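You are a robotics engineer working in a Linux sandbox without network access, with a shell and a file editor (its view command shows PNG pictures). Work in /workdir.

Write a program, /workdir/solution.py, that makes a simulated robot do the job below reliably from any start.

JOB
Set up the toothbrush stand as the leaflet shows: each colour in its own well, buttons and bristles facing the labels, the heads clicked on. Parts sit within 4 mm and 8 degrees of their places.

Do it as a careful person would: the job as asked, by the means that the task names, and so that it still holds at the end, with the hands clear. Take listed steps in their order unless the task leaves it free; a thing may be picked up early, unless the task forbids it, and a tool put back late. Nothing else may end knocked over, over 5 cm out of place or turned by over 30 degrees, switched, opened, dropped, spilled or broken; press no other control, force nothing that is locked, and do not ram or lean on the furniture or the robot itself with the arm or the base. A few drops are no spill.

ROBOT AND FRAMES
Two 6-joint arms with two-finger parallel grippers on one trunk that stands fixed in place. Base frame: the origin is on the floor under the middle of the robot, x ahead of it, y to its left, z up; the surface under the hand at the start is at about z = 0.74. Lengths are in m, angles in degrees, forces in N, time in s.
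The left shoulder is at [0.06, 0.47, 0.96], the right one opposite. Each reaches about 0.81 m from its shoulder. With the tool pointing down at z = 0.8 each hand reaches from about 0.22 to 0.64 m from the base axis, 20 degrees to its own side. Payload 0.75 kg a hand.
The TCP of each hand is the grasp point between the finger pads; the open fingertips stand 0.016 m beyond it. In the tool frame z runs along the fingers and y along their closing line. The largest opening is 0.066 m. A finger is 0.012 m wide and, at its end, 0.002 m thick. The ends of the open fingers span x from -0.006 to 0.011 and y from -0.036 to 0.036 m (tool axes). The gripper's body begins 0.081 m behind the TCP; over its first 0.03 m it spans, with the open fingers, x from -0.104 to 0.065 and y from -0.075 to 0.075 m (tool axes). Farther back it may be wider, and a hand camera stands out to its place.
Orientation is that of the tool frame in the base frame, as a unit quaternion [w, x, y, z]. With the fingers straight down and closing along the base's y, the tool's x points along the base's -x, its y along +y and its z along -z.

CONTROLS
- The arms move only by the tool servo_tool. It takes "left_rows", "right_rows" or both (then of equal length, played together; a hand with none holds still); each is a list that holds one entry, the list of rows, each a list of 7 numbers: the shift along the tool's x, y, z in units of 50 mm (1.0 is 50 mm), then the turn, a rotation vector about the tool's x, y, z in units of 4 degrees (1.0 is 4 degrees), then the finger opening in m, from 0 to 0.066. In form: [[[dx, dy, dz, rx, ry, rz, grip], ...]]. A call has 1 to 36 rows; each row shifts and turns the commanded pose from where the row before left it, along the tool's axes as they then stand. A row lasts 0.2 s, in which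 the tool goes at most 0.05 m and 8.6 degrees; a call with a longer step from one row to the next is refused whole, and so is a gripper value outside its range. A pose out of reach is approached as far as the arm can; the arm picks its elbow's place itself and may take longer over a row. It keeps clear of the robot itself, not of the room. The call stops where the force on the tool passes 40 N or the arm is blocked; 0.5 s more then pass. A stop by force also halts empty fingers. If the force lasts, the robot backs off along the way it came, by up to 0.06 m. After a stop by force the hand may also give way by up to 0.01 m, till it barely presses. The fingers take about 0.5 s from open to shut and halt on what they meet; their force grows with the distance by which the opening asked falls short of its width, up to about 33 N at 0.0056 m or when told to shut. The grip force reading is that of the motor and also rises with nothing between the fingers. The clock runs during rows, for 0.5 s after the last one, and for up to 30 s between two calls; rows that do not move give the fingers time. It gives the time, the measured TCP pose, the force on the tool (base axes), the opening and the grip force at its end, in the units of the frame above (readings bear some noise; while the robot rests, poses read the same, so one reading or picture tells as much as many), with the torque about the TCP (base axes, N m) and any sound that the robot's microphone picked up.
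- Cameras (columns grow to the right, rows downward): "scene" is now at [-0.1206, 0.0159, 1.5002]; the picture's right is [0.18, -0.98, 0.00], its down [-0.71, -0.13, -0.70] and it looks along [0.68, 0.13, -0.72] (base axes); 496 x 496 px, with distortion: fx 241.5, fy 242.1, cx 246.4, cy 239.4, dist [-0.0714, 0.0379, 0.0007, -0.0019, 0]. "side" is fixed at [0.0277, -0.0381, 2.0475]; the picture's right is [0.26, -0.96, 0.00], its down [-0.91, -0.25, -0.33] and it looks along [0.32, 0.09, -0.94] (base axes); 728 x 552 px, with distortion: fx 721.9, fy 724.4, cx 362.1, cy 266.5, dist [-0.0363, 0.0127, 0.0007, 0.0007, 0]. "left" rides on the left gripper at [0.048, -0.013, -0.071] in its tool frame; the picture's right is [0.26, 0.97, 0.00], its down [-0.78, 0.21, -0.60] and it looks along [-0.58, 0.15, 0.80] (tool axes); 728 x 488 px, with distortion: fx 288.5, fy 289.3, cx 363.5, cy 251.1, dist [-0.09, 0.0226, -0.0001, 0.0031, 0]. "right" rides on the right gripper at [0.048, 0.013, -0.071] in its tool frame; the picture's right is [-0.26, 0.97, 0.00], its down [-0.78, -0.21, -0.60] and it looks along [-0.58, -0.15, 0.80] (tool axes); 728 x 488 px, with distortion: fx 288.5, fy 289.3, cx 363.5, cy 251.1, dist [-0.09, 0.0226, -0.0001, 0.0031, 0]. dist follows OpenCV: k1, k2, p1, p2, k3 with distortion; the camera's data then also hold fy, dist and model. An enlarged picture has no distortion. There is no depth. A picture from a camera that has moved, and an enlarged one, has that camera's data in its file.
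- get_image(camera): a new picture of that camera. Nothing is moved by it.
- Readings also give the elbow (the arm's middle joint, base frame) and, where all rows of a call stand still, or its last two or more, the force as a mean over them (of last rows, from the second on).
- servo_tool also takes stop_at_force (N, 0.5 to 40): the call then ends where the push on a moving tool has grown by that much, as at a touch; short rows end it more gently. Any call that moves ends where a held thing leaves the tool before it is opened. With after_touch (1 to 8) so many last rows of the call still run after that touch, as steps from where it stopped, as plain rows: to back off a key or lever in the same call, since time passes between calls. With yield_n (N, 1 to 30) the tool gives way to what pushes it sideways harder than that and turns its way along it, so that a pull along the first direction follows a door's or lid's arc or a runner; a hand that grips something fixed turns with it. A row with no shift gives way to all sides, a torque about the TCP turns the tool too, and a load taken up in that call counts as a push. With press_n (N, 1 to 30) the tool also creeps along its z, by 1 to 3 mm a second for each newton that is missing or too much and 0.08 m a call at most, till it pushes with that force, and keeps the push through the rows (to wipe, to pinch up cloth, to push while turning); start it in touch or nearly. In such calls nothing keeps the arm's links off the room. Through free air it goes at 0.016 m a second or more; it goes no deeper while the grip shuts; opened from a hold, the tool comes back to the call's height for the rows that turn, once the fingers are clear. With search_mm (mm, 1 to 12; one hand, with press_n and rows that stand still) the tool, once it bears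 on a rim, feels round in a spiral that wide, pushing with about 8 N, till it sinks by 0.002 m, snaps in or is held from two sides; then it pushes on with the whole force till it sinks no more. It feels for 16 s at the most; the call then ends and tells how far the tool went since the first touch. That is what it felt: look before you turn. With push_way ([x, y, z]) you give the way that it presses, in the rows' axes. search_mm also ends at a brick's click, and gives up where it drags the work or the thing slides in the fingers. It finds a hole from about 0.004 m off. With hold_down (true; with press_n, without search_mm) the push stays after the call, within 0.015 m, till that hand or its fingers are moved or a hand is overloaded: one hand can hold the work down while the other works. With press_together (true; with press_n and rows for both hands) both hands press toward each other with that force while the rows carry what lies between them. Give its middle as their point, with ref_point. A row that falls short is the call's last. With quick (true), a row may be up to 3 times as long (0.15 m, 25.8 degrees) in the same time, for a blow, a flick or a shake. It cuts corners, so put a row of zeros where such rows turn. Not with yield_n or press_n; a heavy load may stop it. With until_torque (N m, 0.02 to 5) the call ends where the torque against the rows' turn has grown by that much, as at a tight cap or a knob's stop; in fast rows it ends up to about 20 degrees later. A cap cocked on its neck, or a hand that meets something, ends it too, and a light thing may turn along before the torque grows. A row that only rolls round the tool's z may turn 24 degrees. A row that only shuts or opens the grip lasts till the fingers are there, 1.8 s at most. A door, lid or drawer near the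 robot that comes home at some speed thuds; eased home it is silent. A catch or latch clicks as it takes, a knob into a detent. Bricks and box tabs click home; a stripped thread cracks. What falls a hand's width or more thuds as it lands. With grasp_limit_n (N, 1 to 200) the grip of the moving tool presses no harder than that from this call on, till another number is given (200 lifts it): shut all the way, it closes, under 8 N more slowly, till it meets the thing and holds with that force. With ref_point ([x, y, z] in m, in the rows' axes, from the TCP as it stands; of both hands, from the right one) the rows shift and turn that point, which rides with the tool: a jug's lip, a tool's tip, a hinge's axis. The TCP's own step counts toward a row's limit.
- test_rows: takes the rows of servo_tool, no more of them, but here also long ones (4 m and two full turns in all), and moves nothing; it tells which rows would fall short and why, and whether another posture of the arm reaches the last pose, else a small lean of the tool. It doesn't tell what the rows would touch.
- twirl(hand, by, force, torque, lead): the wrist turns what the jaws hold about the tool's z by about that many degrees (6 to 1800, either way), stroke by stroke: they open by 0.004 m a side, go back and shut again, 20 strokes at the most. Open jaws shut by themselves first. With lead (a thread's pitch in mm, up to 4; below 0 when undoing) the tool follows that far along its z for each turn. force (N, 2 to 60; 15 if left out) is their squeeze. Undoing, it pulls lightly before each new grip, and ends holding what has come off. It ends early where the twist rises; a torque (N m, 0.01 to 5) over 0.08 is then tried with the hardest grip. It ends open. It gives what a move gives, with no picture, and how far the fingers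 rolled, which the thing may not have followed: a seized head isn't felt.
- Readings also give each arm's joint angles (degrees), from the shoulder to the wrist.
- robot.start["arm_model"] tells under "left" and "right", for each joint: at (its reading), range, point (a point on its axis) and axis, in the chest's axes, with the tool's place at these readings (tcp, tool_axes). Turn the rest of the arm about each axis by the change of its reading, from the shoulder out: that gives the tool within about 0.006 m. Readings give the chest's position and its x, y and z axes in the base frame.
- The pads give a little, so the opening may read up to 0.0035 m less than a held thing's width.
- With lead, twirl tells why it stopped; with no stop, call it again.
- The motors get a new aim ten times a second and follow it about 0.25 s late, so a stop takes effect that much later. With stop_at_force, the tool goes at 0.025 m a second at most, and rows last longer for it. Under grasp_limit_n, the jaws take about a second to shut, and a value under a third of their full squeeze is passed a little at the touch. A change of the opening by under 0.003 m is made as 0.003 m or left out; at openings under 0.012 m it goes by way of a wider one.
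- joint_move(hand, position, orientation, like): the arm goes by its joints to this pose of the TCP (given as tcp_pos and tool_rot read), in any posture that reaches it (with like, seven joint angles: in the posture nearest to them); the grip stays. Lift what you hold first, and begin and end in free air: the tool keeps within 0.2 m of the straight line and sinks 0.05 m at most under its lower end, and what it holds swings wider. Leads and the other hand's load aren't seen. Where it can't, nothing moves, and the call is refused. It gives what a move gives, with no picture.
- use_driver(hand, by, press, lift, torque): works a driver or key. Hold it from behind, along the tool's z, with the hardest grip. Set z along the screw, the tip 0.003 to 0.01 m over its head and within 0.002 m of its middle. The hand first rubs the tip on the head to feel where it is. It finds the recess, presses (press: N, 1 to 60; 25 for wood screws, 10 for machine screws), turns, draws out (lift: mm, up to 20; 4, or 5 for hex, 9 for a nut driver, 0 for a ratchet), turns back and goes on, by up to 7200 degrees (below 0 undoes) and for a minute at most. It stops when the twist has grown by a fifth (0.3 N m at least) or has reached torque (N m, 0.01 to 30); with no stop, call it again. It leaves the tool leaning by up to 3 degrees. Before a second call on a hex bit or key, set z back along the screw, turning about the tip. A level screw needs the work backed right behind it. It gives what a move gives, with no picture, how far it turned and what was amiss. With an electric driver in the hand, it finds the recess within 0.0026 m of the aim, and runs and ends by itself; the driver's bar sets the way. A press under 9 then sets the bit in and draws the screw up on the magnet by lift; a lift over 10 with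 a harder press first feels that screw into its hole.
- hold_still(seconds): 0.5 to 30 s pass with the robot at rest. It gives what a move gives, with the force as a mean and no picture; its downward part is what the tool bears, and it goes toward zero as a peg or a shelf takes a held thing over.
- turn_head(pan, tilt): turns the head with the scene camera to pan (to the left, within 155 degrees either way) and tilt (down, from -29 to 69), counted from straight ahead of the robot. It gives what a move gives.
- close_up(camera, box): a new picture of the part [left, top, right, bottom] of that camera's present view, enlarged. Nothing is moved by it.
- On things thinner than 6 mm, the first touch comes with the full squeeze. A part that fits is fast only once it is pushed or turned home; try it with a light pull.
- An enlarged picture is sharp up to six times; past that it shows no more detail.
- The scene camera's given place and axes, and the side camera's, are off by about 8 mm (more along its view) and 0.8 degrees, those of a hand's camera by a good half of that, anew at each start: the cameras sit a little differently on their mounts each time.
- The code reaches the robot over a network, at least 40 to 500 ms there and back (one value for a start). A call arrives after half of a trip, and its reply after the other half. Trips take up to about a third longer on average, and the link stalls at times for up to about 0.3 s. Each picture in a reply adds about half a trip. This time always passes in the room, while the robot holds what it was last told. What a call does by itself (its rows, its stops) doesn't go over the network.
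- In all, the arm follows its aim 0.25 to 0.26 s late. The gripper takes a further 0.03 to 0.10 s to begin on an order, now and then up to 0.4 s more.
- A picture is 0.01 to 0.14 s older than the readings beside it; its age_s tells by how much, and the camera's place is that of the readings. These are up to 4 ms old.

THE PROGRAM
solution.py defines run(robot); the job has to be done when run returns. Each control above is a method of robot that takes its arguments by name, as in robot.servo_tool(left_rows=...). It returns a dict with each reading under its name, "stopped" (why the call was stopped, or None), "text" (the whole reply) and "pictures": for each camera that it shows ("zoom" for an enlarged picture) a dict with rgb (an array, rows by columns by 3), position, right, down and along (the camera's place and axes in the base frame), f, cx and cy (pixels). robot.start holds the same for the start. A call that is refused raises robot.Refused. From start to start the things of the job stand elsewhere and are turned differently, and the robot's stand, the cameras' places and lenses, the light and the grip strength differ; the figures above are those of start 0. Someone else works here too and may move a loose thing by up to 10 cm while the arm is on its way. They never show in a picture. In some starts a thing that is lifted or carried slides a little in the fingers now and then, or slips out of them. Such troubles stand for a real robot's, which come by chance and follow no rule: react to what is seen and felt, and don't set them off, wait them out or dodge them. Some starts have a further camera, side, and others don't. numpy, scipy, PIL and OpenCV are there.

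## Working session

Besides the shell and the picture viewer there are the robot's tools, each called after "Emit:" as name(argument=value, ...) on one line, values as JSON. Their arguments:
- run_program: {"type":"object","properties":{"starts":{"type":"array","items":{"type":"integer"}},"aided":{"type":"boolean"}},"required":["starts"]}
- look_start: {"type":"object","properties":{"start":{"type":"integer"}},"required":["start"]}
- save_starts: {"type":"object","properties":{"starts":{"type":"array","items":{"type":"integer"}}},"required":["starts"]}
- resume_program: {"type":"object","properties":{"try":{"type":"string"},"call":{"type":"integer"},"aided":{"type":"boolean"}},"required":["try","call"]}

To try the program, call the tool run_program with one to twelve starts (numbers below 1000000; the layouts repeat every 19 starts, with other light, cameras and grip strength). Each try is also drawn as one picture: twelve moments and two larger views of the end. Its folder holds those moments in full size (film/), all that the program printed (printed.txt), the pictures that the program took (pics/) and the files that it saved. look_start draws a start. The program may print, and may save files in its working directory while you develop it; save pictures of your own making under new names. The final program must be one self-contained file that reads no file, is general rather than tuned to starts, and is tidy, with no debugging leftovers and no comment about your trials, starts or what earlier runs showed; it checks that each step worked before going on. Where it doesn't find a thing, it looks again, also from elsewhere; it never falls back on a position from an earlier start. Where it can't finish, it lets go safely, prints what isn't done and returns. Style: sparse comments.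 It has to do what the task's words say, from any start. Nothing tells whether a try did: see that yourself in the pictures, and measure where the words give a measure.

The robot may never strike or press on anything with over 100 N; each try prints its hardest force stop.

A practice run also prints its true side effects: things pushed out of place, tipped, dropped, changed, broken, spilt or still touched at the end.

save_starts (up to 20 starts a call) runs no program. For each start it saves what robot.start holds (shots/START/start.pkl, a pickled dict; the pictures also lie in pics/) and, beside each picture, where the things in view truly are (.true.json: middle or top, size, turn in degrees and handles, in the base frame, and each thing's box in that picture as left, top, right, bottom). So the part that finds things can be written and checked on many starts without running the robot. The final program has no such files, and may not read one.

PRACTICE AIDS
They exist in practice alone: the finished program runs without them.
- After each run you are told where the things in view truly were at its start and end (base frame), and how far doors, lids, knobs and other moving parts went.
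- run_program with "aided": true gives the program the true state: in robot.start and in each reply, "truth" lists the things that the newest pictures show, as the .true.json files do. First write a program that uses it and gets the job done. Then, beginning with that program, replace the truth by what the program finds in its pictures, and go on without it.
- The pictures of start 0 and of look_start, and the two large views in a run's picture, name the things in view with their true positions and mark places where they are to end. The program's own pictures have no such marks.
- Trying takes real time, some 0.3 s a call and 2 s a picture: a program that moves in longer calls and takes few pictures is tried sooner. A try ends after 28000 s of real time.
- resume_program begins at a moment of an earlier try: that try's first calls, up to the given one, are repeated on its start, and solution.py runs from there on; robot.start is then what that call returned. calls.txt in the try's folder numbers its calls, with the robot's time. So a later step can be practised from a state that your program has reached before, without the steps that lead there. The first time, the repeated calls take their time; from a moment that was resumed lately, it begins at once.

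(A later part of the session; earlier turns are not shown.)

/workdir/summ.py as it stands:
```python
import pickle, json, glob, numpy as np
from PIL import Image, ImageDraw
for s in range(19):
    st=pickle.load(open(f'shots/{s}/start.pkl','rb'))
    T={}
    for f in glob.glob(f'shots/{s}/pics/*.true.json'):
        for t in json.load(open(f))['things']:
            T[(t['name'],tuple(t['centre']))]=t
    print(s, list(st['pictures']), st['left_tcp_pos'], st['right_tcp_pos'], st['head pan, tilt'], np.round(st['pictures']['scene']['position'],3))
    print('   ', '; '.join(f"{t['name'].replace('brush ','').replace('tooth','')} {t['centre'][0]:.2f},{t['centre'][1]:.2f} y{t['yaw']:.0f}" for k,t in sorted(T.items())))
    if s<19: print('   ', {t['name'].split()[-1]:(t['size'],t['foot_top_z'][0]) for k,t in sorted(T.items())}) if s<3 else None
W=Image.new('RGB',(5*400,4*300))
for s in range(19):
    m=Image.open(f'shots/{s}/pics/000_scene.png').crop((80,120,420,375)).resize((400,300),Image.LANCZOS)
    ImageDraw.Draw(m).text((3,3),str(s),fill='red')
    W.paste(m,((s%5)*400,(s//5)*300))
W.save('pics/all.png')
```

```bash
cd /workdir; cat src/g_plan.py src/i_hands.py
```

```text
# ---------------------------------------------------------------- planning grips

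TILTS, AZIMUTHS = np.arange(0, 76, 5), np.arange(0, 360, 5)
# For each kind: height of the grip (mm), reach of the fingertips past the axis (mm), squeeze (N), best tilt.
GRIPS = {"timer": (74, 8, 14, 25), "handle": (138, 9, 200, 20), "ring": (0, 4.3, 12, 15),
         "head": (14, 7, 200, 45), "hood": (70, 8, 10, 35)}
FACING = ("handle", "head")
PLAY, RELAY_COST = 14 * MM, 5.0


class Grips:
    """All the ways to hold a part, by tilt and azimuth: the tool's pose in the part's frame."""

    def __init__(self, part):
        height, reach, self.squeeze, best = GRIPS[part.kind]
        tilt, radius = TILTS[:, None] + 0.0 * AZIMUTHS, RADIUS[part.kind]
        sin, cos = np.sin(np.radians(tilt)), np.maximum(np.cos(np.radians(tilt)), 0.01)
        height = np.maximum(height, 2 + 4.6 * sin + reach * cos)
        self.pad = np.array([3.5, 0, 15.35 - reach]) * MM
        self.poses = shift(z=height * MM) @ slant(AZIMUTHS, tilt) @ shift(*-self.pad)
        clear = np.minimum((radius + 12) / np.maximum(sin, 0.01), (HEIGHT[part.kind] - height + 12) / cos)
        self.backs = self.poses @ shift(z=-(clear + reach) * MM)
        self.width = 2 * radius * MM
        self.cost = ((tilt - best) / 45) ** 2


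class Station:
    """A place where a part is taken up or put down, and what each grip costs there."""

    def __init__(self, cell, part, pose, lift=LIFT, solids=None):
        self.cell, self.part, self.pose, self.lift = cell, part, pose, lift
        self.solids = cell.solids([part, part.parent]) if solids is None else solids
        self.grips, self.joints, self.costs = Grips(part), {}, {}
        tools = pose @ self.grips.poses
        for arm in cell.arms:
            q = arm.solve(np.array([tools, pose @ self.grips.backs, shift(z=lift) @ tools]))
            cost = self.grips.cost + strain(q[0]) + 0.5 * strain(q[1:]).max(0)
            smooth = (abs(q - q[0]) < 50).all((0, -1)) & (abs(tools[..., 2, 1]) < 0.1)
            self.joints[arm], self.costs[arm] = q, np.where(reachable(q).all(0) & smooth, cost, np.inf)

    def check_room(self, margin=3 * MM):
        for arm, cost in self.costs.items():
            good = np.isfinite(cost)
            if good.any():
                at, back, up = self.joints[arm][:, good]
                balls = arm.balls(np.array([at, (at + back) / 2, back, (at + up) / 2, up]), self.grips.width + PLAY)
                body = balls[..., 2 * len(FINGER):, :]
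                gap = np.minimum(clearance(balls, self.solids), headroom(body)).min(0)
                cost[good] += np.where(gap > margin, (np.maximum(16 * MM - gap, 0) / (6 * MM)) ** 2, np.inf)
        return self


def turns(fixed, free):
    """For each yaw of the free station, the cost of the best grip that serves both, with that grip's index."""
    steps = np.arange(len(AZIMUTHS))
    total = (fixed + np.moveaxis(free[:, (steps[:, None] + steps) % len(steps)], 1, 0)).reshape(len(steps), -1)
    return total.min(1), total.argmin(1)


def spots(cell, part):
    """Free places on the table to put a part down on."""
    points = np.array([(x, y, TABLE + 0.005) for x in np.arange(0.23, 0.6, 0.04) for y in np.arange(-0.3, 0.5, 0.04)])
    gaps = distance(points, cell.solids([part]), 0.09)
    return [(shift(*p[:2], TABLE), ((0.09 - gap) / 0.04) ** 2) for p, gap in zip(points, gaps) if gap > 0.035]


def plan_move(source, target, direct_only=False):
    """The next move towards the target: (cost, arm, grip, pose to put the part at, whether that is the target)."""
    cell, part = source.cell, source.part
    facing = part.kind in FACING
    options = []
    for arm in cell.arms:
        cost, grip = turns(source.costs[arm], target.costs[arm])
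        k = 0 if facing else cost.argmin()
        options.append((cost[k], arm, divmod(grip[k], len(AZIMUTHS)), target.pose @ turn(2, AZIMUTHS[k]), True))

    def relay(spot, extra):
        onward = np.min([turns(target.costs[arm], spot.costs[arm])[0] for arm in cell.arms], 0)
        found = []
        for arm in cell.arms:
            cost, grip = turns(source.costs[arm], spot.costs[arm])
            cost = cost + (onward if facing else onward.min()) + extra + RELAY_COST
            k = cost.argmin()
            found.append((cost[k], arm, divmod(grip[k], len(AZIMUTHS)), spot.pose @ turn(2, AZIMUTHS[k]), False))
        return min(found, key=lambda option: option[0])

    floor = sum(min(cost.min() for cost in station.costs.values()) for station in (source, target))
    if min(option[0] for option in options) > floor + RELAY_COST and not direct_only:
        solids = cell.solids([part])
        places = [(Station(cell, part, pose, solids=solids), extra) for pose, extra in spots(cell, part)]
        hopes = np.array([relay(*place)[0] for place in places])
        for i in np.argsort(hopes)[:40]:
            if hopes[i] < min(option[0] for option in options):
                options.append(relay(places[i][0].check_room(), places[i][1]))
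    return min(options, key=lambda option: option[0])


class Seat:
    """Where one of these parts belongs on its host, and how far above that it first meets the host."""

    def __init__(self, parts, host, place, entry):
        self.parts, self.host, self.T, self.entry = parts, host, shift(*np.array(place) * MM), entry * MM
        self.part = None

    @property
    def pose(self):
        return self.host.pose @ self.T

    def station(self, cell, part, more=()):
        stack = [thing for thing in cell.things if self.host.kind == "handle" and self.host in (thing, thing.parent)]
        solids = cell.solids([part, *stack]) + list(more)
        return Station(cell, part, self.pose, self.entry + 15 * MM, solids).check_room()


def next_seat(cell, seats):
    """The seat to fill first, so that it does not bar the way to the others."""
    costs = {}

    def cost(seat, filled):
        if (seat, filled) not in costs:
            more = [solid for other in filled for solid in other.parts[0].solids(other.pose)]
            costs[seat, filled] = min(c.min(initial=99) for c in seat.station(cell, seat.parts[0], more).costs.values())
        return costs[seat, filled]

    return min(itertools.permutations(seats),
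               key=lambda order: sum(cost(seat, frozenset(order[:i])) for i, seat in enumerate(order)))[0]


# ---------------------------------------------------------------- taking and putting

HOVER = 15 * MM
ON_TABLE = spread(np.array([6, 6, 0.1]), np.array([0.05, 0.05, 12]))
IN_SEAT = spread(np.array([1.5, 1.5, 7]), np.array([2, 2, 10]))


class Hands(Cell):
    def withdraw(self, arm):
        self.travel(arm, arm.home)

    def take(self, arm, part, grip):
        grips = Grips(part)
        hold, back = grips.poses[grip], grips.backs[grip]
        self.withdraw(self.other(arm))
        arm.grip(grips.width + PLAY)
        planned = part.pose
        self.travel(arm, arm.solve(planned @ back))
        if not self.look(arm.camera, [part]):
            raise Lost(part)
        if norm((part.pose @ hold - planned @ hold)[:3, 3]) > 8 * MM:
            raise Setback(f"the {part.name} has shifted")
        arm.glide(part.pose @ back)
        arm.glide(part.pose @ hold)
        arm.settle(part.pose @ hold, grips.pad, 0.9 * MM, 1.2 * MM)
        arm.grip(0, grasp_limit_n=grips.squeeze)
        arm.retreat = inv(hold) @ back
        if abs(arm.width - grips.width + 1.3 * MM) > 2.5 * MM:
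            self.let_go(arm, part)
            raise Lost(part)
        T, A, lift = inv(arm.tool.pose) @ part.pose, adjoint(hold @ shift(*grips.pad)), part.lift
        T = shift(y=-apply(T @ hold, grips.pad)[1]) @ T
        if part.parent:
            part.parent.loosen(part.parent.slack * 0.05)
        part.rest(arm.tool, T, A @ spread(np.array([1.5, 0.3, 1]), np.array([1.5, 2.5, 1.5])) @ A.T,
                  A @ spread(np.array([4, 0.3, 4]), np.array([3, 10, 3])) @ A.T)
        arm.part = part
        arm.line(shift(z=lift) @ arm.tool.pose)

    def let_go(self, arm, part):
        arm.grip(Grips(part).width + PLAY)
        arm.part = None
        arm.line(arm.tool.pose @ arm.retreat)

    def check_hold(self, arm):
        part = arm.part
        if arm.width < Grips(part).width - 5 * MM:
            arm.part = None
            raise Lost(part)

    def sight(self, arm, host, T):
        """Measures the held part against its seat, from three sides."""
        part, other = arm.part, self.other(arm)
        foot = part.pose[:3, 3]
        near = foot + np.array([(x, y, z) for x in (-1, 1) for y in (-1, 1) for z in (-1, 0.5)]) * 0.03
        points = np.vstack([near, part.corners()])
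        seen = [self.look(camera, [host, part], points) for camera in (arm.camera, self.camera)]
        for q in self.vantages(other, near, across=arm.camera.pose[:3, 3], but=[part, host])[:1]:
            self.travel(other, q)
            seen.append(self.look(other.camera, [host, part], points))
        if not any(seen):
            raise Setback(f"the {part.name} is not in the hand as it should be")

    def insert(self, arm, seat, T):
        part, host = arm.part, seat.host

        def above(height):
            return shift(z=height) @ host.pose @ T @ inv(part.T)

        def offset():
            return inv(host.pose @ T) @ part.pose

        def sinks(height):
            return arm.line(above(height), 0.008) and offset()[2, 3] < height + 3.5 * MM

        self.travel(arm, arm.solve(above(seat.entry + HOVER)))
        end = HEAD_TRAVEL if part.kind == "head" else 0
        for _ in range(4):
            self.check_hold(arm)
            part.loosen(part.slack * 0.01)
            self.sight(arm, host, T)
            for height in (8 * MM, 3 * MM):
                arm.glide(above(seat.entry + height))
            arm.settle(above(seat.entry + 3 * MM), part.T[:3, 3], 0.7 * MM)
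            first = seat.entry - 7 * MM
            if all(sinks(height) for height in np.linspace(first, end, 2 + int((first - end) / 0.015))):
                self.look(arm.camera, [part])
                if norm(offset()[:2, 3]) < 3 * MM and offset()[2, 3] < end + 3.5 * MM and lean(offset()) < 4:
                    return
            arm.line(shift(z=seat.entry + HOVER - offset()[2, 3]) @ arm.tool.pose)
            host.loosen(host.slack * 0.02)
        raise Setback(f"the {part.name} does not go in")

    def press_home(self, arm, seat, T):
        part, trim = arm.part, np.zeros(6)
        self.clicked = False

        def level():
            return shift(z=(part.pose - seat.pose)[2, 3]) @ seat.host.pose @ T @ inv(part.T)

        for force in range(3, 37, 3):
            pushed = arm.push(level(), part.T[:3, 3], force, trim)
            trim += 0.6 * (arm.solve(level()) - arm.q)
            if self.clicked or not pushed:
                break
        arm.push(level(), part.T[:3, 3], 0, 0)
```

```bash
cd /workdir; cat dev.py exp/x4.py off.py t4.py build.sh
```

```text
# ================================================================ development only
import pickle, time, traceback
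np.set_printoptions(precision=2, suppress=True, linewidth=200)
SHOTS = []
def overlay(picture):
    if not hasattr(picture, 'draw'):
        picture.draw = np.clip(picture.image * 1.25, 0, 255).astype(np.uint8); picture.n = len(SHOTS); picture.lines = 0; SHOTS.append(picture.n)
    return picture.draw
FITS = []; LAST = []; TRACE = []
_fit = Cell.fit
def dev_fit(self, picture, thing, slack=0):
    fit, H = _fit(self, picture, thing, slack); LAST.append(fit); return fit, H
Cell.fit = dev_fit
_tell = Fit.tell
def dev_tell(self, belief, H): self.told = True; _tell(self, belief, H)
Fit.tell = dev_tell
_measure = Cell.measure
def dev_measure(self, picture, thing):
    LAST.clear(); before = thing.pose; r = _measure(self, picture, thing); k = ([i for i, f in enumerate(LAST) if hasattr(f, 'told')] + [0])[0]; fit = LAST[k]
    if hasattr(fit, 'miss'):
        im = overlay(picture); uv = picture.pixels(apply(fit.T, fit.rows[:, :3]))
        for p, m in zip(uv, fit.miss): cv2.circle(im, tuple(int(v) for v in p * 8), 11, (0, 255, 0) if abs(m) < 1.2 else (255, 0, 0), -1, cv2.LINE_AA, 3)
        picture.lines += 1
        cv2.putText(im, f'{picture.n} {picture.camera.name} {thing.name} q{fit.quality:.2f} n{len(fit.rows)} s{fit.surprise:.0f} k{k}', (3, 16 + 14 * picture.lines), 0, .5, (255, 255, 0), 1)
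        cv2.imwrite(f'o{picture.n:03d}.jpg', im[..., ::-1])
        FITS.append(dict(n=picture.n, cam=picture.camera.name, kind=thing.kind, colour=thing.colour, T=fit.T, T0=fit.expected, cov=fit.cov, rows=fit.rows.astype(np.float32), miss=fit.miss, f=picture.f, c=picture.centre, file=picture.file, q=fit.quality, s=fit.surprise, k=k, held=thing.parent in [a.tool for a in self.arms], balance=picture.camera.balance))
    picture.notes = getattr(picture, 'notes', '') + f" {thing.kind}:{ {True: '', False: 'NO ', None: '-'}[r]}" + (f"{fit.quality:.2f}/s{fit.surprise:.0f}/n{len(fit.rows)}" + f"/LOOSE{k}" * (k > 0) + f"/d{norm((thing.pose - before)[:3, 3]) * 1e3:.1f}" if r is not None else '')
    self.picture = picture
    return r
Cell.measure = dev_measure
_look = Cell.look
def dev_look(self, camera, things, points=None):
    r = _look(self, camera, things, points); print('   look', camera.name, getattr(self.picture, 'n', ''), self.picture.notes); return r
Cell.look = dev_look
def dev6(T):
    v = log(T); return np.r_[v[:3] * 1e3, np.degrees(v[3:])]
def traced(cls, name):
    inner = getattr(cls, name)
    def f(self, *a, **k):
        r = inner(self, *a, **k); cell = self.cell; seat = getattr(cell, 'aiming', None)
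        if seat is not None and self.part is not None:
            d = dev6(inv(seat[0].host.pose @ seat[1]) @ self.part.pose); TRACE.append((name, self.part.kind, d))
            print('     ', name, d.round(1), *([a[2], np.array(cell.robot.last[self.side + '_force']), a[3]] if name == 'push' else []))
        return r
    setattr(cls, name, f)
for _n in ('line', 'settle', 'push'): traced(Arm, _n)
_insert = Hands.insert
def dev_insert(self, arm, seat, T):
    self.aiming = seat, T; _insert(self, arm, seat, T)
Hands.insert = dev_insert
_take = Hands.take
def dev_take(self, arm, part, grip):
    self.aiming = None; print(part.name, arm.side, 'tilt', TILTS[grip[0]], 'call', self.robot.n); _take(self, arm, part, grip); print('   width', arm.width)
Hands.take = dev_take
class Saver(pickle.Pickler):
    def reducer_override(self, obj):
        if type(obj).__name__ in globals() and type(obj) is globals()[type(obj).__name__] and not isinstance(obj, Rotation):
            return getattr, (Maker, type(obj).__name__), obj.__dict__
        return NotImplemented
    def persistent_id(self, obj): return 'maker' if obj is Maker else None
class _Maker:
    def __getattr__(self, name): return object.__new__(globals()[name])
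Maker = _Maker()
class Loader(pickle.Unpickler):
    def persistent_load(self, pid): return Maker
def checkpoint(cell):
    robot, cell.robot, cell.picture, cell.aiming = cell.robot, None, None, None
    try:
        with open(f'state{robot.n:04d}.pkl', 'wb') as f: Saver(f).dump((cell, robot.truth, robot.n))
    except Exception as e: print('checkpoint failed', e)
    finally: cell.robot = robot
def restore(path, robot):
    cell, truth, n = Loader(open(path, 'rb')).load(); cell.robot = robot; robot.n = n; robot.truth = truth; return cell
class Spy:
    def __init__(s, robot): s._r = robot; s.start = robot.start; s.Refused = robot.Refused; s.n = s.photos = 0; s.truth = robot.start.get('truth', []); s.time = 0
    def __getattr__(s, name):
        def f(**kw):
            try: r = getattr(s._r, name)(**kw)
            except s.Refused as e: print('  REFUSED', s.n, name, str(e)[:200]); raise
            s.n += 1; s.photos += name == 'close_up'; s.last = r; s.time = r.get('time_s', s.time)
            if r.get('truth'): s.truth = r['truth']
            if r.get('stopped'): print('  STOP', s.n, r['stopped'][:150])
            odd = [l for l in r['text'].split('\n') if not l.startswith(('left', 'right', 'chest', 'head', 'time_s', 'stopped'))]
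            if odd and name != 'close_up': print('  TEXT', s.n, [l[:160] for l in odd])
            return r
        return f
_photo = Cell.photo
def dev_photo(self, camera, points):
    p = _photo(self, camera, points); p.file = self.robot.photos - 1; return p
Cell.photo = dev_photo
TRUE_NAME = dict(stand='toothbrush stand', leaflet='toothbrush stand leaflet', block='peg block', timer='sand timer', head='brush head', hood='brush hood', handle='%s brush handle', ring='%s ring')
def true_poses(truth, thing):
    name = TRUE_NAME[thing.kind] % thing.colour if thing.colour else TRUE_NAME[thing.kind]
    return [shift(*t['centre'][:2], t['foot_top_z'][0]) @ turn(2, t['yaw']) @ shift(y=.001 * (thing.kind == 'head')) for t in truth if t['name'] == name]
def true_error(cell, thing):
    c = true_poses(cell.robot.truth, thing)
    if not c: return None
    T = min(c, key=lambda T: norm(T[:3, 3] - thing.pose[:3, 3]))
    return np.r_[(thing.pose[:3, 3] - T[:3, 3]) * 1e3, wrap(yaw(thing.pose) - yaw(T))].round(1)
def seed(cell, truth):
    for thing in cell.things:
        c = true_poses(truth, thing); k = [t for t in cell.things if t.name == thing.name].index(thing)
        if k < len(c):
            thing.rest(None, c[k], spread(np.array([3, 3, .2]), np.array([.05, .05, 1.5])), ON_TABLE)
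        else: print('not in truth', thing.name)
def sd(cell, a, b):
    T, H = cell.belief.relate(a, b); s = np.sqrt(np.diag(H @ cell.belief.P @ H.T)); return np.r_[s[:3] * 1e3, np.degrees(s[3:])]
def run(robot):
    cell = restore(RESUME, Spy(robot)) if 'RESUME' in globals() else Job(Spy(robot)) if 'Job' in globals() else Hands(Spy(robot)); t0 = time.time()
    try: experiment(cell)
    except Exception: print(traceback.format_exc()[-1500:])
    finally: pickle.dump(FITS, open('fits.pkl', 'wb')); pickle.dump(TRACE, open('trace.pkl', 'wb')); print('real', round(time.time() - t0), 'cpu', round(time.process_time()))
def begin(cell):
    for arm in cell.arms:
        up = shift(z=1.12 - arm.tool.pose[2, 3]) @ arm.tool.pose
        arm.line(shift(*(arm.mount[:3, 3] - up[:3, 3]) * [.15, .15, 0]) @ up, .03)
    for arm in cell.arms:
        arm.follow([arm.home]); arm.arrive(arm.home)
def prepare(cell):
    begin(cell)
    pic = cell.photo(cell.camera, np.array([(x, y, TABLE) for x in (.2, .7) for y in (-.35, .65)]))
    names = {t['name'] for t in cell.robot.truth}
    seed(cell, cell.robot.truth + [t for t in cell.robot.start['truth'] if t['name'] not in names])
    for h in cell.heads: h.rest(cell.block, inv(cell.block.pose) @ h.pose, spread(np.array([.7, .7, .2]), np.array([.3, .3, 2])), IN_SEAT)
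    for arm in cell.arms:
        arm.grip(.04); cell.calibrate_fingers(arm)
    for arm in cell.arms:
        for k in range(3):
            qs = cell.vantages(arm, cell.stand.corners(), near=.42 - .04 * k, across=None if k == 0 else arm.camera.pose[:3, 3])
            qs = [q for q in qs if arm.tool_at(q)[2, 3] > 1.0]
            cell.travel(arm, qs[0])
            cell.look(arm.camera, [cell.stand], apply(cell.stand.pose, apply(inv(cell.stand.pose), cell.stand.corners()) * (1.5 if k == 0 else 1)))
        cell.travel(arm, arm.home)
    cell.look(cell.camera, [cell.stand, cell.block, cell.timer], np.vstack([cell.stand.corners(), cell.block.corners()]))
def do(cell, seat, part):
    cost, arm, grip, pose, final = plan_move(Station(cell, part, part.pose).check_room(), seat.station(cell, part), True)
    T = inv(seat.host.pose) @ pose
    cell.take(arm, part, grip); cell.insert(arm, seat, T)
    if part.kind == 'head':
        cell.press_home(arm, seat, T); cell.look(cell.other(arm).camera, [seat.host, part]); print(dev6(inv(seat.host.pose @ T) @ part.pose))
    cell.let_go(arm, part); seat.host.loosen(seat.host.slack * .01)
    part.rest(seat.host, T, spread(np.array([.4, .4, .5]), np.array([.5, .5, 2])), IN_SEAT)
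    cell.look(arm.camera, [seat.host, part]); cell.look(cell.other(arm).camera, [seat.host, part])
    print('   seated', dev6(inv(T) @ part.T), [(t['foot_top_z'], t['tilt'], t['yaw']) for t in cell.robot.truth if norm(np.array(t['centre'][:2]) - part.pose[:2, 3]) < .01])
    checkpoint(cell)
def experiment(cell):
    prepare(cell)
    do(cell, Seat([], cell.stand, (78, 4, 10), 16), cell.timer)
    h = cell.handles[2]
    do(cell, Seat([], cell.stand, (26, 4, 6), 20), h)
    do(cell, Seat([], h, (0, 0, 150), 32), cell.rings[2])
    do(cell, Seat([], h, (0, 0, 159), 23), cell.heads[0])
    do(cell, Seat([], h, (0, 0, 150), 82), cell.hoods[1])
# offline cell from a saved start with true poses
import pickle,json,glob,time,sys
exec(''.join(open(f).read() for f in sorted(glob.glob('src/[a-z]_*.py'))))
_d=open('dev.py').read(); exec(_d[_d.index('TRUE_NAME ='):_d.index('def run(robot)')])
np.set_printoptions(precision=2,suppress=True,linewidth=200)
class R:
    Refused=ValueError
def truth_of(s):
    T={}
    for f in glob.glob(f'shots/{s}/pics/*.true.json'):
        for t in json.load(open(f))['things']: T[(t['name'],tuple(t['centre']))]=t
    return list(T.values())
def offline(s,cls=None):
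    r=R(); r.start=pickle.load(open(f'shots/{s}/start.pkl','rb')); r.truth=truth_of(s); c=(cls or Cell)(r); seed(c,r.truth)
    for a in c.arms: a.q=a.home
    return c
exec(open('off.py').read())
for s in map(int,sys.argv[1:]):
    c=offline(s); t0=time.time(); print('start',s)
    if not all(t.known for t in c.parts): continue
    stages=[[Seat([c.timer],c.stand,(78,4,6),20)],[Seat([h],c.stand,(x,4,6),20) for h,x in zip(c.handles,WELLS)],
      [Seat([r],h,(0,0,150),32) for r,h in zip(c.rings,c.handles)],[Seat(c.heads,h,(0,0,159),23) for h in c.handles],[Seat(c.hoods,h,(0,0,150),82) for h in c.handles]]
    for seats in stages:
        out=[]
        while seats:
            seat=next_seat(c,seats); seats.remove(seat); free=[p for p in seat.parts if p.parent is None]
            for k in range(4):
                plans=[(plan_move(Station(c,p,p.pose).check_room(),seat.station(c,p)),p) for p in free]
                (cost,arm,g,pose,final),p=min(plans,key=lambda x:x[0][0]); free=[p]
                out.append(f"{p.kind[:4]} {arm.side[0]} t{TILTS[g//72]} c{cost:.1f}"+('' if final else f' via{pose[:2,3]}'))
                if final: p.put(seat.host,inv(seat.host.pose)@pose,0); break
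                p.put(None,pose,0)
        print('   ',' | '.join(out))
    print('    cpu',round(time.time()-t0))
#!/bin/sh
cd /workdir && cat src/[a-z]_*.py "$@" > solution.py && python3 -m py_compile solution.py && wc -l solution.py
```

```bash
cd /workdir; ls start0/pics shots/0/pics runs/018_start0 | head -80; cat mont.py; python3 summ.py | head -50
```

```text
runs/018_start0:
calls.txt
film
film.png
fits.pkl
o000.jpg
o001.jpg
o002.jpg
o003.jpg
o004.jpg
o005.jpg
o006.jpg
o007.jpg
o008.jpg
o009.jpg
o010.jpg
o011.jpg
o012.jpg
o013.jpg
o014.jpg
o015.jpg
o016.jpg
o017.jpg
o018.jpg
o019.jpg
o020.jpg
o021.jpg
o022.jpg
o023.jpg
o024.jpg
o025.jpg
o026.jpg
o027.jpg
o028.jpg
o029.jpg
o030.jpg
o031.jpg
o032.jpg
o033.jpg
o034.jpg
o035.jpg
o036.jpg
o037.jpg
o038.jpg
o039.jpg
o040.jpg
o041.jpg
o042.jpg
o043.jpg
o044.jpg
o045.jpg
o046.jpg
o047.jpg
o048.jpg
pics
printed.txt
solution.py
state0060.pkl
state0089.pkl
state0119.pkl
state0184.pkl
state0218.pkl
trace.pkl

shots/0/pics:
000_left.json
000_left.png
000_left.true.json
000_right.json
000_right.png
000_right.true.json
000_scene.json
000_scene.png
000_scene.true.json
000_side.json
000_side.png
000_side.true.json

start0/pics:
000_left.json
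import sys
from PIL import Image, ImageDraw
out, cols, w = sys.argv[1], int(sys.argv[2]), int(sys.argv[3]); fs=sys.argv[4:]
ims=[]
for f in fs:
    m=Image.open(f).convert('RGB'); s=min(w/m.width, w*.8/m.height); m=m.resize((int(m.width*s),int(m.height*s)),Image.LANCZOS)
    ImageDraw.Draw(m).text((3,3),f.split('/')[-1],fill='red'); ims.append(m)
h=max(m.height for m in ims)
W=Image.new('RGB',(cols*w,h*((len(ims)+cols-1)//cols)))
for i,m in enumerate(ims): W.paste(m,((i%cols)*w,(i//cols)*h))
W.save(out)
0 ['scene', 'right', 'left', 'side'] [0.3505, 0.0475, 0.9564] [0.4334, -0.3068, 0.9943] [10.4, 45.9] [-0.121  0.016  1.5  ]
    blue handle 0.36,0.44 y-138; blue ring 0.51,0.05 y4; head 0.31,-0.13 y-68; head 0.33,-0.17 y-68; head 0.34,-0.21 y-68; hood 0.44,-0.10 y-41; hood 0.51,-0.23 y-9; hood 0.60,-0.14 y-1; green handle 0.36,0.33 y-55; green ring 0.51,0.19 y-84; peg block 0.33,-0.17 y-68; pink handle 0.58,0.25 y-60; pink ring 0.48,0.14 y-134; sand timer 0.49,-0.01 y127; stand 0.36,0.07 y-67; stand leaflet 0.74,0.16 y-93
    {'handle': ([0.028, 0.028, 0.182], 0.74), 'ring': ([0.022, 0.022, 0.009], 0.74), 'head': ([0.014, 0.016, 0.072], 0.75), 'hood': ([0.028, 0.028, 0.09], 0.74), 'block': ([0.14, 0.044, 0.02], 0.74), 'timer': ([0.024, 0.024, 0.082], 0.74), 'stand': ([0.224, 0.08, 0.026], 0.74), 'leaflet': ([0.42, 0.193, 0.265], 0.74)}
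1 ['scene', 'right', 'left', 'side'] [0.3334, 0.1182, 0.9847] [0.4099, -0.211, 0.9994] [8.1, 57.2] [-0.132  0.011  1.484]
    blue handle 0.53,0.31 y-98; blue ring 0.51,0.17 y17; head 0.36,-0.09 y-76; head 0.37,-0.13 y-76; head 0.39,-0.17 y-76; hood 0.26,-0.10 y2; hood 0.54,-0.03 y-81; hood 0.57,-0.21 y-47; green handle 0.62,0.20 y-84; green ring 0.40,0.48 y94; peg block 0.38,-0.13 y-76; pink handle 0.47,0.34 y-94; pink ring 0.43,0.37 y-40; sand timer 0.34,0.14 y-153; stand 0.42,0.10 y-94
    {'handle': ([0.028, 0.028, 0.182], 0.74), 'ring': ([0.022, 0.022, 0.009], 0.74), 'head': ([0.014, 0.016, 0.072], 0.75), 'hood': ([0.028, 0.028, 0.09], 0.74), 'block': ([0.14, 0.044, 0.02], 0.74), 'timer': ([0.024, 0.024, 0.082], 0.74), 'stand': ([0.224, 0.08, 0.026], 0.74)}
2 ['scene', 'right', 'left', 'side'] [0.3692, 0.1966, 1.0326] [0.3326, -0.1228, 1.054] [8.6, 48.4] [-0.122  0.013  1.496]
    blue handle 0.48,0.34 y-73; blue ring 0.36,0.12 y2; head 0.50,-0.10 y-93; head 0.50,-0.05 y-93; head 0.50,-0.01 y-93; hood 0.30,0.09 y-68; hood 0.30,0.17 y172; hood 0.58,-0.20 y164; green handle 0.64,0.23 y-74; green ring 0.27,0.29 y121; peg block 0.50,-0.05 y-93; pink handle 0.64,0.35 y-82; pink ring 0.59,0.36 y-148; sand timer 0.50,-0.23 y128; stand 0.50,0.17 y112
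    {'handle': ([0.028, 0.028, 0.182], 0.74), 'ring': ([0.022, 0.022, 0.009], 0.74), 'head': ([0.014, 0.016, 0.072], 0.75), 'hood': ([0.028, 0.028, 0.09], 0.74), 'block': ([0.14, 0.044, 0.02], 0.74), 'timer': ([0.024, 0.024, 0.082], 0.74), 'stand': ([0.224, 0.08, 0.026], 0.74)}
3 ['scene', 'right', 'left', 'side'] [0.335, 0.2504, 1.0533] [0.3489, -0.0596, 1.0174] [13.7, 57.9] [-0.135  0.018  1.483]
    blue handle 0.54,0.36 y-114; blue ring 0.24,0.24 y-93; head 0.30,-0.05 y-88; head 0.30,-0.09 y-88; head 0.30,-0.14 y-88; hood 0.35,0.08 y-5; hood 0.50,-0.18 y96; hood 0.52,0.13 y-69; green handle 0.48,0.33 y-61; green ring 0.39,0.49 y-79; peg block 0.30,-0.09 y-88; pink handle 0.39,0.40 y-88; pink ring 0.30,0.31 y177; sand timer 0.26,0.07 y-114; stand 0.44,0.22 y-175; stand leaflet 0.71,0.04 y-93
4 ['scene', 'right', 'left', 'side'] [0.3457, 0.077, 1.0407] [0.3496, -0.229, 1.0657] [4.8, 44.1] [-0.117  0.008  1.502]
    blue handle 0.43,0.43 y-124; blue ring 0.40,0.08 y-164; head 0.37,-0.10 y-65; head 0.39,-0.14 y-65; head 0.40,-0.18 y-65; hood 0.23,-0.12 y-40; hood 0.50,-0.31 y-92; hood 0.59,-0.10 y81; green handle 0.40,0.21 y-99; green ring 0.38,0.39 y-124; peg block 0.39,-0.14 y-65; pink handle 0.35,0.28 y-113; pink ring 0.32,0.38 y56; sand timer 0.34,0.04 y-47; stand 0.51,0.07 y-112
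5 ['scene', 'right', 'left', 'side'] [0.3621, 0.2095, 1.0411] [0.2776, -0.0839, 1.0641] [19.1, 49.0] [-0.127  0.028  1.496]
    blue handle 0.49,0.47 y-79; blue ring 0.28,0.29 y108; head 0.58,-0.06 y-95; head 0.58,-0.01 y-95; head 0.58,0.03 y-95; hood 0.46,-0.15 y21; hood 0.57,-0.16 y-44; hood 0.66,0.09 y-13; green handle 0.52,0.30 y-81; green ring 0.57,0.43 y-56; peg block 0.58,-0.01 y-95; pink handle 0.52,0.39 y-71; pink ring 0.41,0.36 y-16; sand timer 0.51,0.08 y93; stand 0.47,0.19 y161
6 ['scene', 'right', 'left', 'side'] [0.3011, 0.1871, 1.0868] [0.3293, -0.1302, 1.0255] [10.2, 55.3] [-0.13   0.014  1.487]
    blue handle 0.45,0.43 y-127; blue ring 0.55,0.25 y-74; head 0.41,0.03 y-65; head 0.43,-0.01 y-65; head 0.45,-0.06 y-65; hood 0.22,0.03 y8; hood 0.28,0.02 y112; hood 0.54,-0.16 y62; green handle 0.44,0.27 y-106; green ring 0.49,0.28 y86; peg block 0.43,-0.01 y-65; pink handle 0.55,0.31 y-55; pink ring 0.35,0.31 y-142; sand timer 0.36,0.16 y117; stand 0.52,0.15 y4
7 ['scene', 'right', 'left', 'side'] [0.3243, 0.1429, 1.0402] [0.3707, -0.1935, 0.9874] [9.7, 46.5] [-0.121  0.015  1.499]
    blue handle 0.53,0.39 y-82; blue ring 0.51,0.32 y116; head 0.46,-0.20 y-92; head 0.46,-0.15 y-92; head 0.46,-0.11 y-92; hood 0.28,-0.14 y135; hood 0.47,0.08 y-162; hood 0.49,-0.01 y107; green handle 0.48,0.26 y-86; green ring 0.49,0.13 y62; peg block 0.46,-0.15 y-92; pink handle 0.40,0.27 y-44; pink ring 0.42,0.35 y-169; sand timer 0.40,0.14 y91; stand 0.58,0.15 y-83
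8 ['scene', 'right', 'left', 'side'] [0.3321, 0.1236, 1.027] [0.3208, -0.1511, 1.0549] [-2.6, 54.1] [-0.127 -0.004  1.487]
    blue handle 0.66,0.33 y-141; blue ring 0.34,0.19 y-141; head 0.48,-0.11 y-88; head 0.49,-0.16 y-88; head 0.49,-0.20 y-88; hood 0.28,-0.01 y-22; hood 0.34,-0.10 y-3; hood 0.53,0.16 y66; green handle 0.40,0.23 y-52; green ring 0.55,0.34 y145; peg block 0.49,-0.16 y-88; pink handle 0.59,0.26 y-70; pink ring 0.38,0.12 y-20; sand timer 0.28,-0.18 y-172; stand 0.53,0.03 y156
9 ['scene', 'right', 'left', 'side'] [0.4223, 0.2587, 1.0068] [0.3388, -0.1022, 0.9988] [8.4, 46.6] [-0.121  0.013  1.499]
    blue handle 0.64,0.51 y-113; blue ring 0.35,0.37 y178; head 0.39,-0.02 y-66; head 0.41,-0.06 y-66; head 0.42,-0.10 y-66; hood 0.40,0.13 y105; hood 0.40,0.05 y-180; hood 0.66,0.10 y62; green handle 0.54,0.35 y-61; green ring 0.59,0.44 y-49; peg block 0.41,-0.06 y-66; pink handle 0.46,0.39 y-100; pink ring 0.46,0.64 y-72; sand timer 0.39,0.26 y50; stand 0.54,0.18 y109; stand leaflet 0.79,0.26 y-91
10 ['scene', 'right', 'left', 'side'] [0.3768, 0.1806, 1.0086] [0.3253, -0.1391, 0.9978] [19.9, 52.7] [-0.131  0.028  1.49 ]
    blue handle 0.47,0.48 y-102; blue ring 0.42,0.07 y-66; head 0.42,-0.08 y-109; head 0.43,-0.03 y-109; head 0.45,0.01 y-109; hood 0.36,-0.15 y178; hood 0.52,-0.08 y-126; hood 0.57,0.06 y-51; green handle 0.55,0.36 y-61; green ring 0.51,0.29 y3; peg block 0.43,-0.04 y-109; pink handle 0.40,0.38 y-59; pink ring 0.50,0.56 y86; sand timer 0.63,-0.15 y-62; stand 0.34,0.23 y-62; stand leaflet 0.74,0.17 y-82
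11 ['scene', 'right', 'left', 'side'] [0.3564, 0.2196, 1.0611] [0.3227, -0.146, 1.0451] [13.9, 51.9] [-0.128  0.02   1.491]
    blue handle 0.48,0.52 y-123; blue ring 0.48,0.06 y2; head 0.44,-0.12 y-108; head 0.46,-0.08 y-108; head 0.47,-0.04 y-108; hood 0.32,-0.14 y107; hood 0.60,0.14 y29; hood 0.60,-0.04 y89; green handle 0.51,0.27 y-79; green ring 0.54,0.39 y-111; peg block 0.46,-0.08 y-108; pink handle 0.47,0.43 y-111; pink ring 0.53,0.18 y28; sand timer 0.49,0.12 y-110; stand 0.39,0.14 y-103
12 ['scene', 'right', 'left', 'side'] [0.3453, 0.0784, 1.0254] [0.3838, -0.2675, 1.0565] [-0.7, 60.7] [-1.36e-01 -1.00e-03  1.48e+00]
    blue handle 0.55,0.33 y-110; blue ring 0.29,-0.02 y-122; head 0.43,-0.13 y-99; head 0.44,-0.08 y-99; head 0.44,-0.04 y-99; hood 0.37,-0.13 y0; hood 0.52,-0.11 y-18; hood 0.52,-0.25 y-93; green handle 0.41,0.23 y-81; green ring 0.26,0.21 y13; peg block 0.44,-0.08 y-99; pink handle 0.41,0.30 y-58; pink ring 0.22,0.26 y77; sand timer 0.24,-0.03 y-68; stand 0.43,0.11 y165; stand leaflet 0.69,0.07 y-87
13 ['scene', 'right', 'left', 'side'] [0.3222, 0.1471, 1.0471] [0.3352, -0.1146, 1.0166] [18.4, 46.8] [-0.124  0.028  1.499]
    blue handle 0.57,0.48 y-75; blue ring 0.36,0.30 y4; head 0.27,-0.10 y-116; head 0.29,-0.06 y-116; head 0.31,-0.02 y-116; hood 0.27,0.24 y35; hood 0.42,-0.05 y-128; hood 0.45,-0.23 y-3; green handle 0.42,0.33 y-113; green ring 0.35,0.48 y77; peg block 0.29,-0.06 y-116; pink handle 0.57,0.37 y-50; pink ring 0.43,0.28 y-106; sand timer 0.35,0.08 y138; stand 0.53,0.11 y-70
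14 ['scene', 'right', 'left', 'side'] [0.4299, 0.364, 1.065] [0.2832, -0.0613, 1.0651] [7.7, 56.6] [-0.132  0.01   1.485]
    blue handle 0.36,0.39 y-89; blue ring 0.48,-0.04 y-145; head 0.34,-0.07 y-52; head 0.37,-0.11 y-52; head 0.40,-0.15 y-52; hood 0.46,0.01 y67; hood 0.47,0.23 y-134; hood 0.55,0.29 y-91; green handle 0.47,0.29 y-108; green ring 0.44,0.47 y-54; peg block 0.37,-0.11 y-52; pink handle 0.41,0.32 y-106; pink ring 0.59,0.47 y-153; sand timer 0.56,-0.14 y121; stand 0.41,0.12 y169
15 ['scene', 'right', 'left', 'side'] [0.3711, 0.1926, 1.0005] [0.3275, -0.135, 1.0233] [2.9, 40.9] [-0.115  0.005  1.508]
    blue handle 0.67,0.34 y-108; blue ring 0.42,0.06 y-59; head 0.29,-0.04 y-50; head 0.32,-0.08 y-50; head 0.35,-0.11 y-50; hood 0.44,-0.21 y145; hood 0.47,0.05 y7; hood 0.49,-0.14 y40; green handle 0.57,0.12 y-69; green ring 0.30,0.29 y39; peg block 0.32,-0.08 y-50; pink handle 0.64,0.28 y-65; pink ring 0.53,0.27 y177; sand timer 0.57,-0.17 y-145; stand 0.41,0.21 y-74
16 ['scene', 'right', 'left', 'side'] [0.331, 0.1266, 1.0265] [0.3169, -0.1583, 1.0611] [15.3, 52.9] [-0.129  0.021  1.49 ]
    blue handle 0.51,0.34 y-133; blue ring 0.36,0.34 y97; head 0.26,-0.02 y-82; head 0.27,-0.06 y-82; head 0.28,-0.10 y-82; hood 0.33,-0.18 y18; hood 0.47,0.14 y-87; hood 0.53,0.13 y87; green handle 0.38,0.19 y-48; green ring 0.35,0.49 y172; peg block 0.27,-0.06 y-82; pink handle 0.55,0.23 y-105; pink ring 0.42,0.37 y133; sand timer 0.45,0.20 y-47; stand 0.49,-0.10 y122; stand leaflet 0.71,0.08 y-91
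17 ['scene', 'right', 'left', 'side'] [0.3547, 0.2223, 1.0677] [0.2844, -0.0565, 1.0621] [19.6, 46.4] [-0.125  0.029  1.499]
    blue handle 0.47,0.50 y-121; blue ring 0.34,0.51 y51; head 0.46,0.07 y-85; head 0.46,0.03 y-85; head 0.47,-0.02 y-85; hood 0.27,-0.05 y-44; hood 0.32,0.01 y-3; hood 0.56,-0.02 y-12; green handle 0.40,0.42 y-95; green ring 0.31,0.12 y-56; peg block 0.46,0.03 y-85; pink handle 0.54,0.46 y-41; pink ring 0.41,0.48 y-15; sand timer 0.40,-0.07 y16; stand 0.47,0.24 y21
18 ['scene', 'right', 'left', 'side'] [0.3187, 0.1539, 1.0659] [0.3465, -0.0715, 1.0154] [1.0, 44.0] [-0.117  0.002  1.503]
    blue handle 0.48,0.34 y-128; blue ring 0.48,0.28 y-124; head 0.37,-0.16 y-126; head 0.39,-0.13 y-126; head 0.42,-0.09 y-126; hood 0.28,0.06 y-51; hood 0.51,0.11 y128; hood 0.58,0.16 y51; green handle 0.49,0.19 y-101; green ring 0.55,0.28 y125; peg block 0.40,-0.13 y-126; pink handle 0.36,0.32 y-61; pink ring 0.50,0.47 y-80; sand timer 0.54,-0.18 y-78; stand 0.38,0.09 y-88
```

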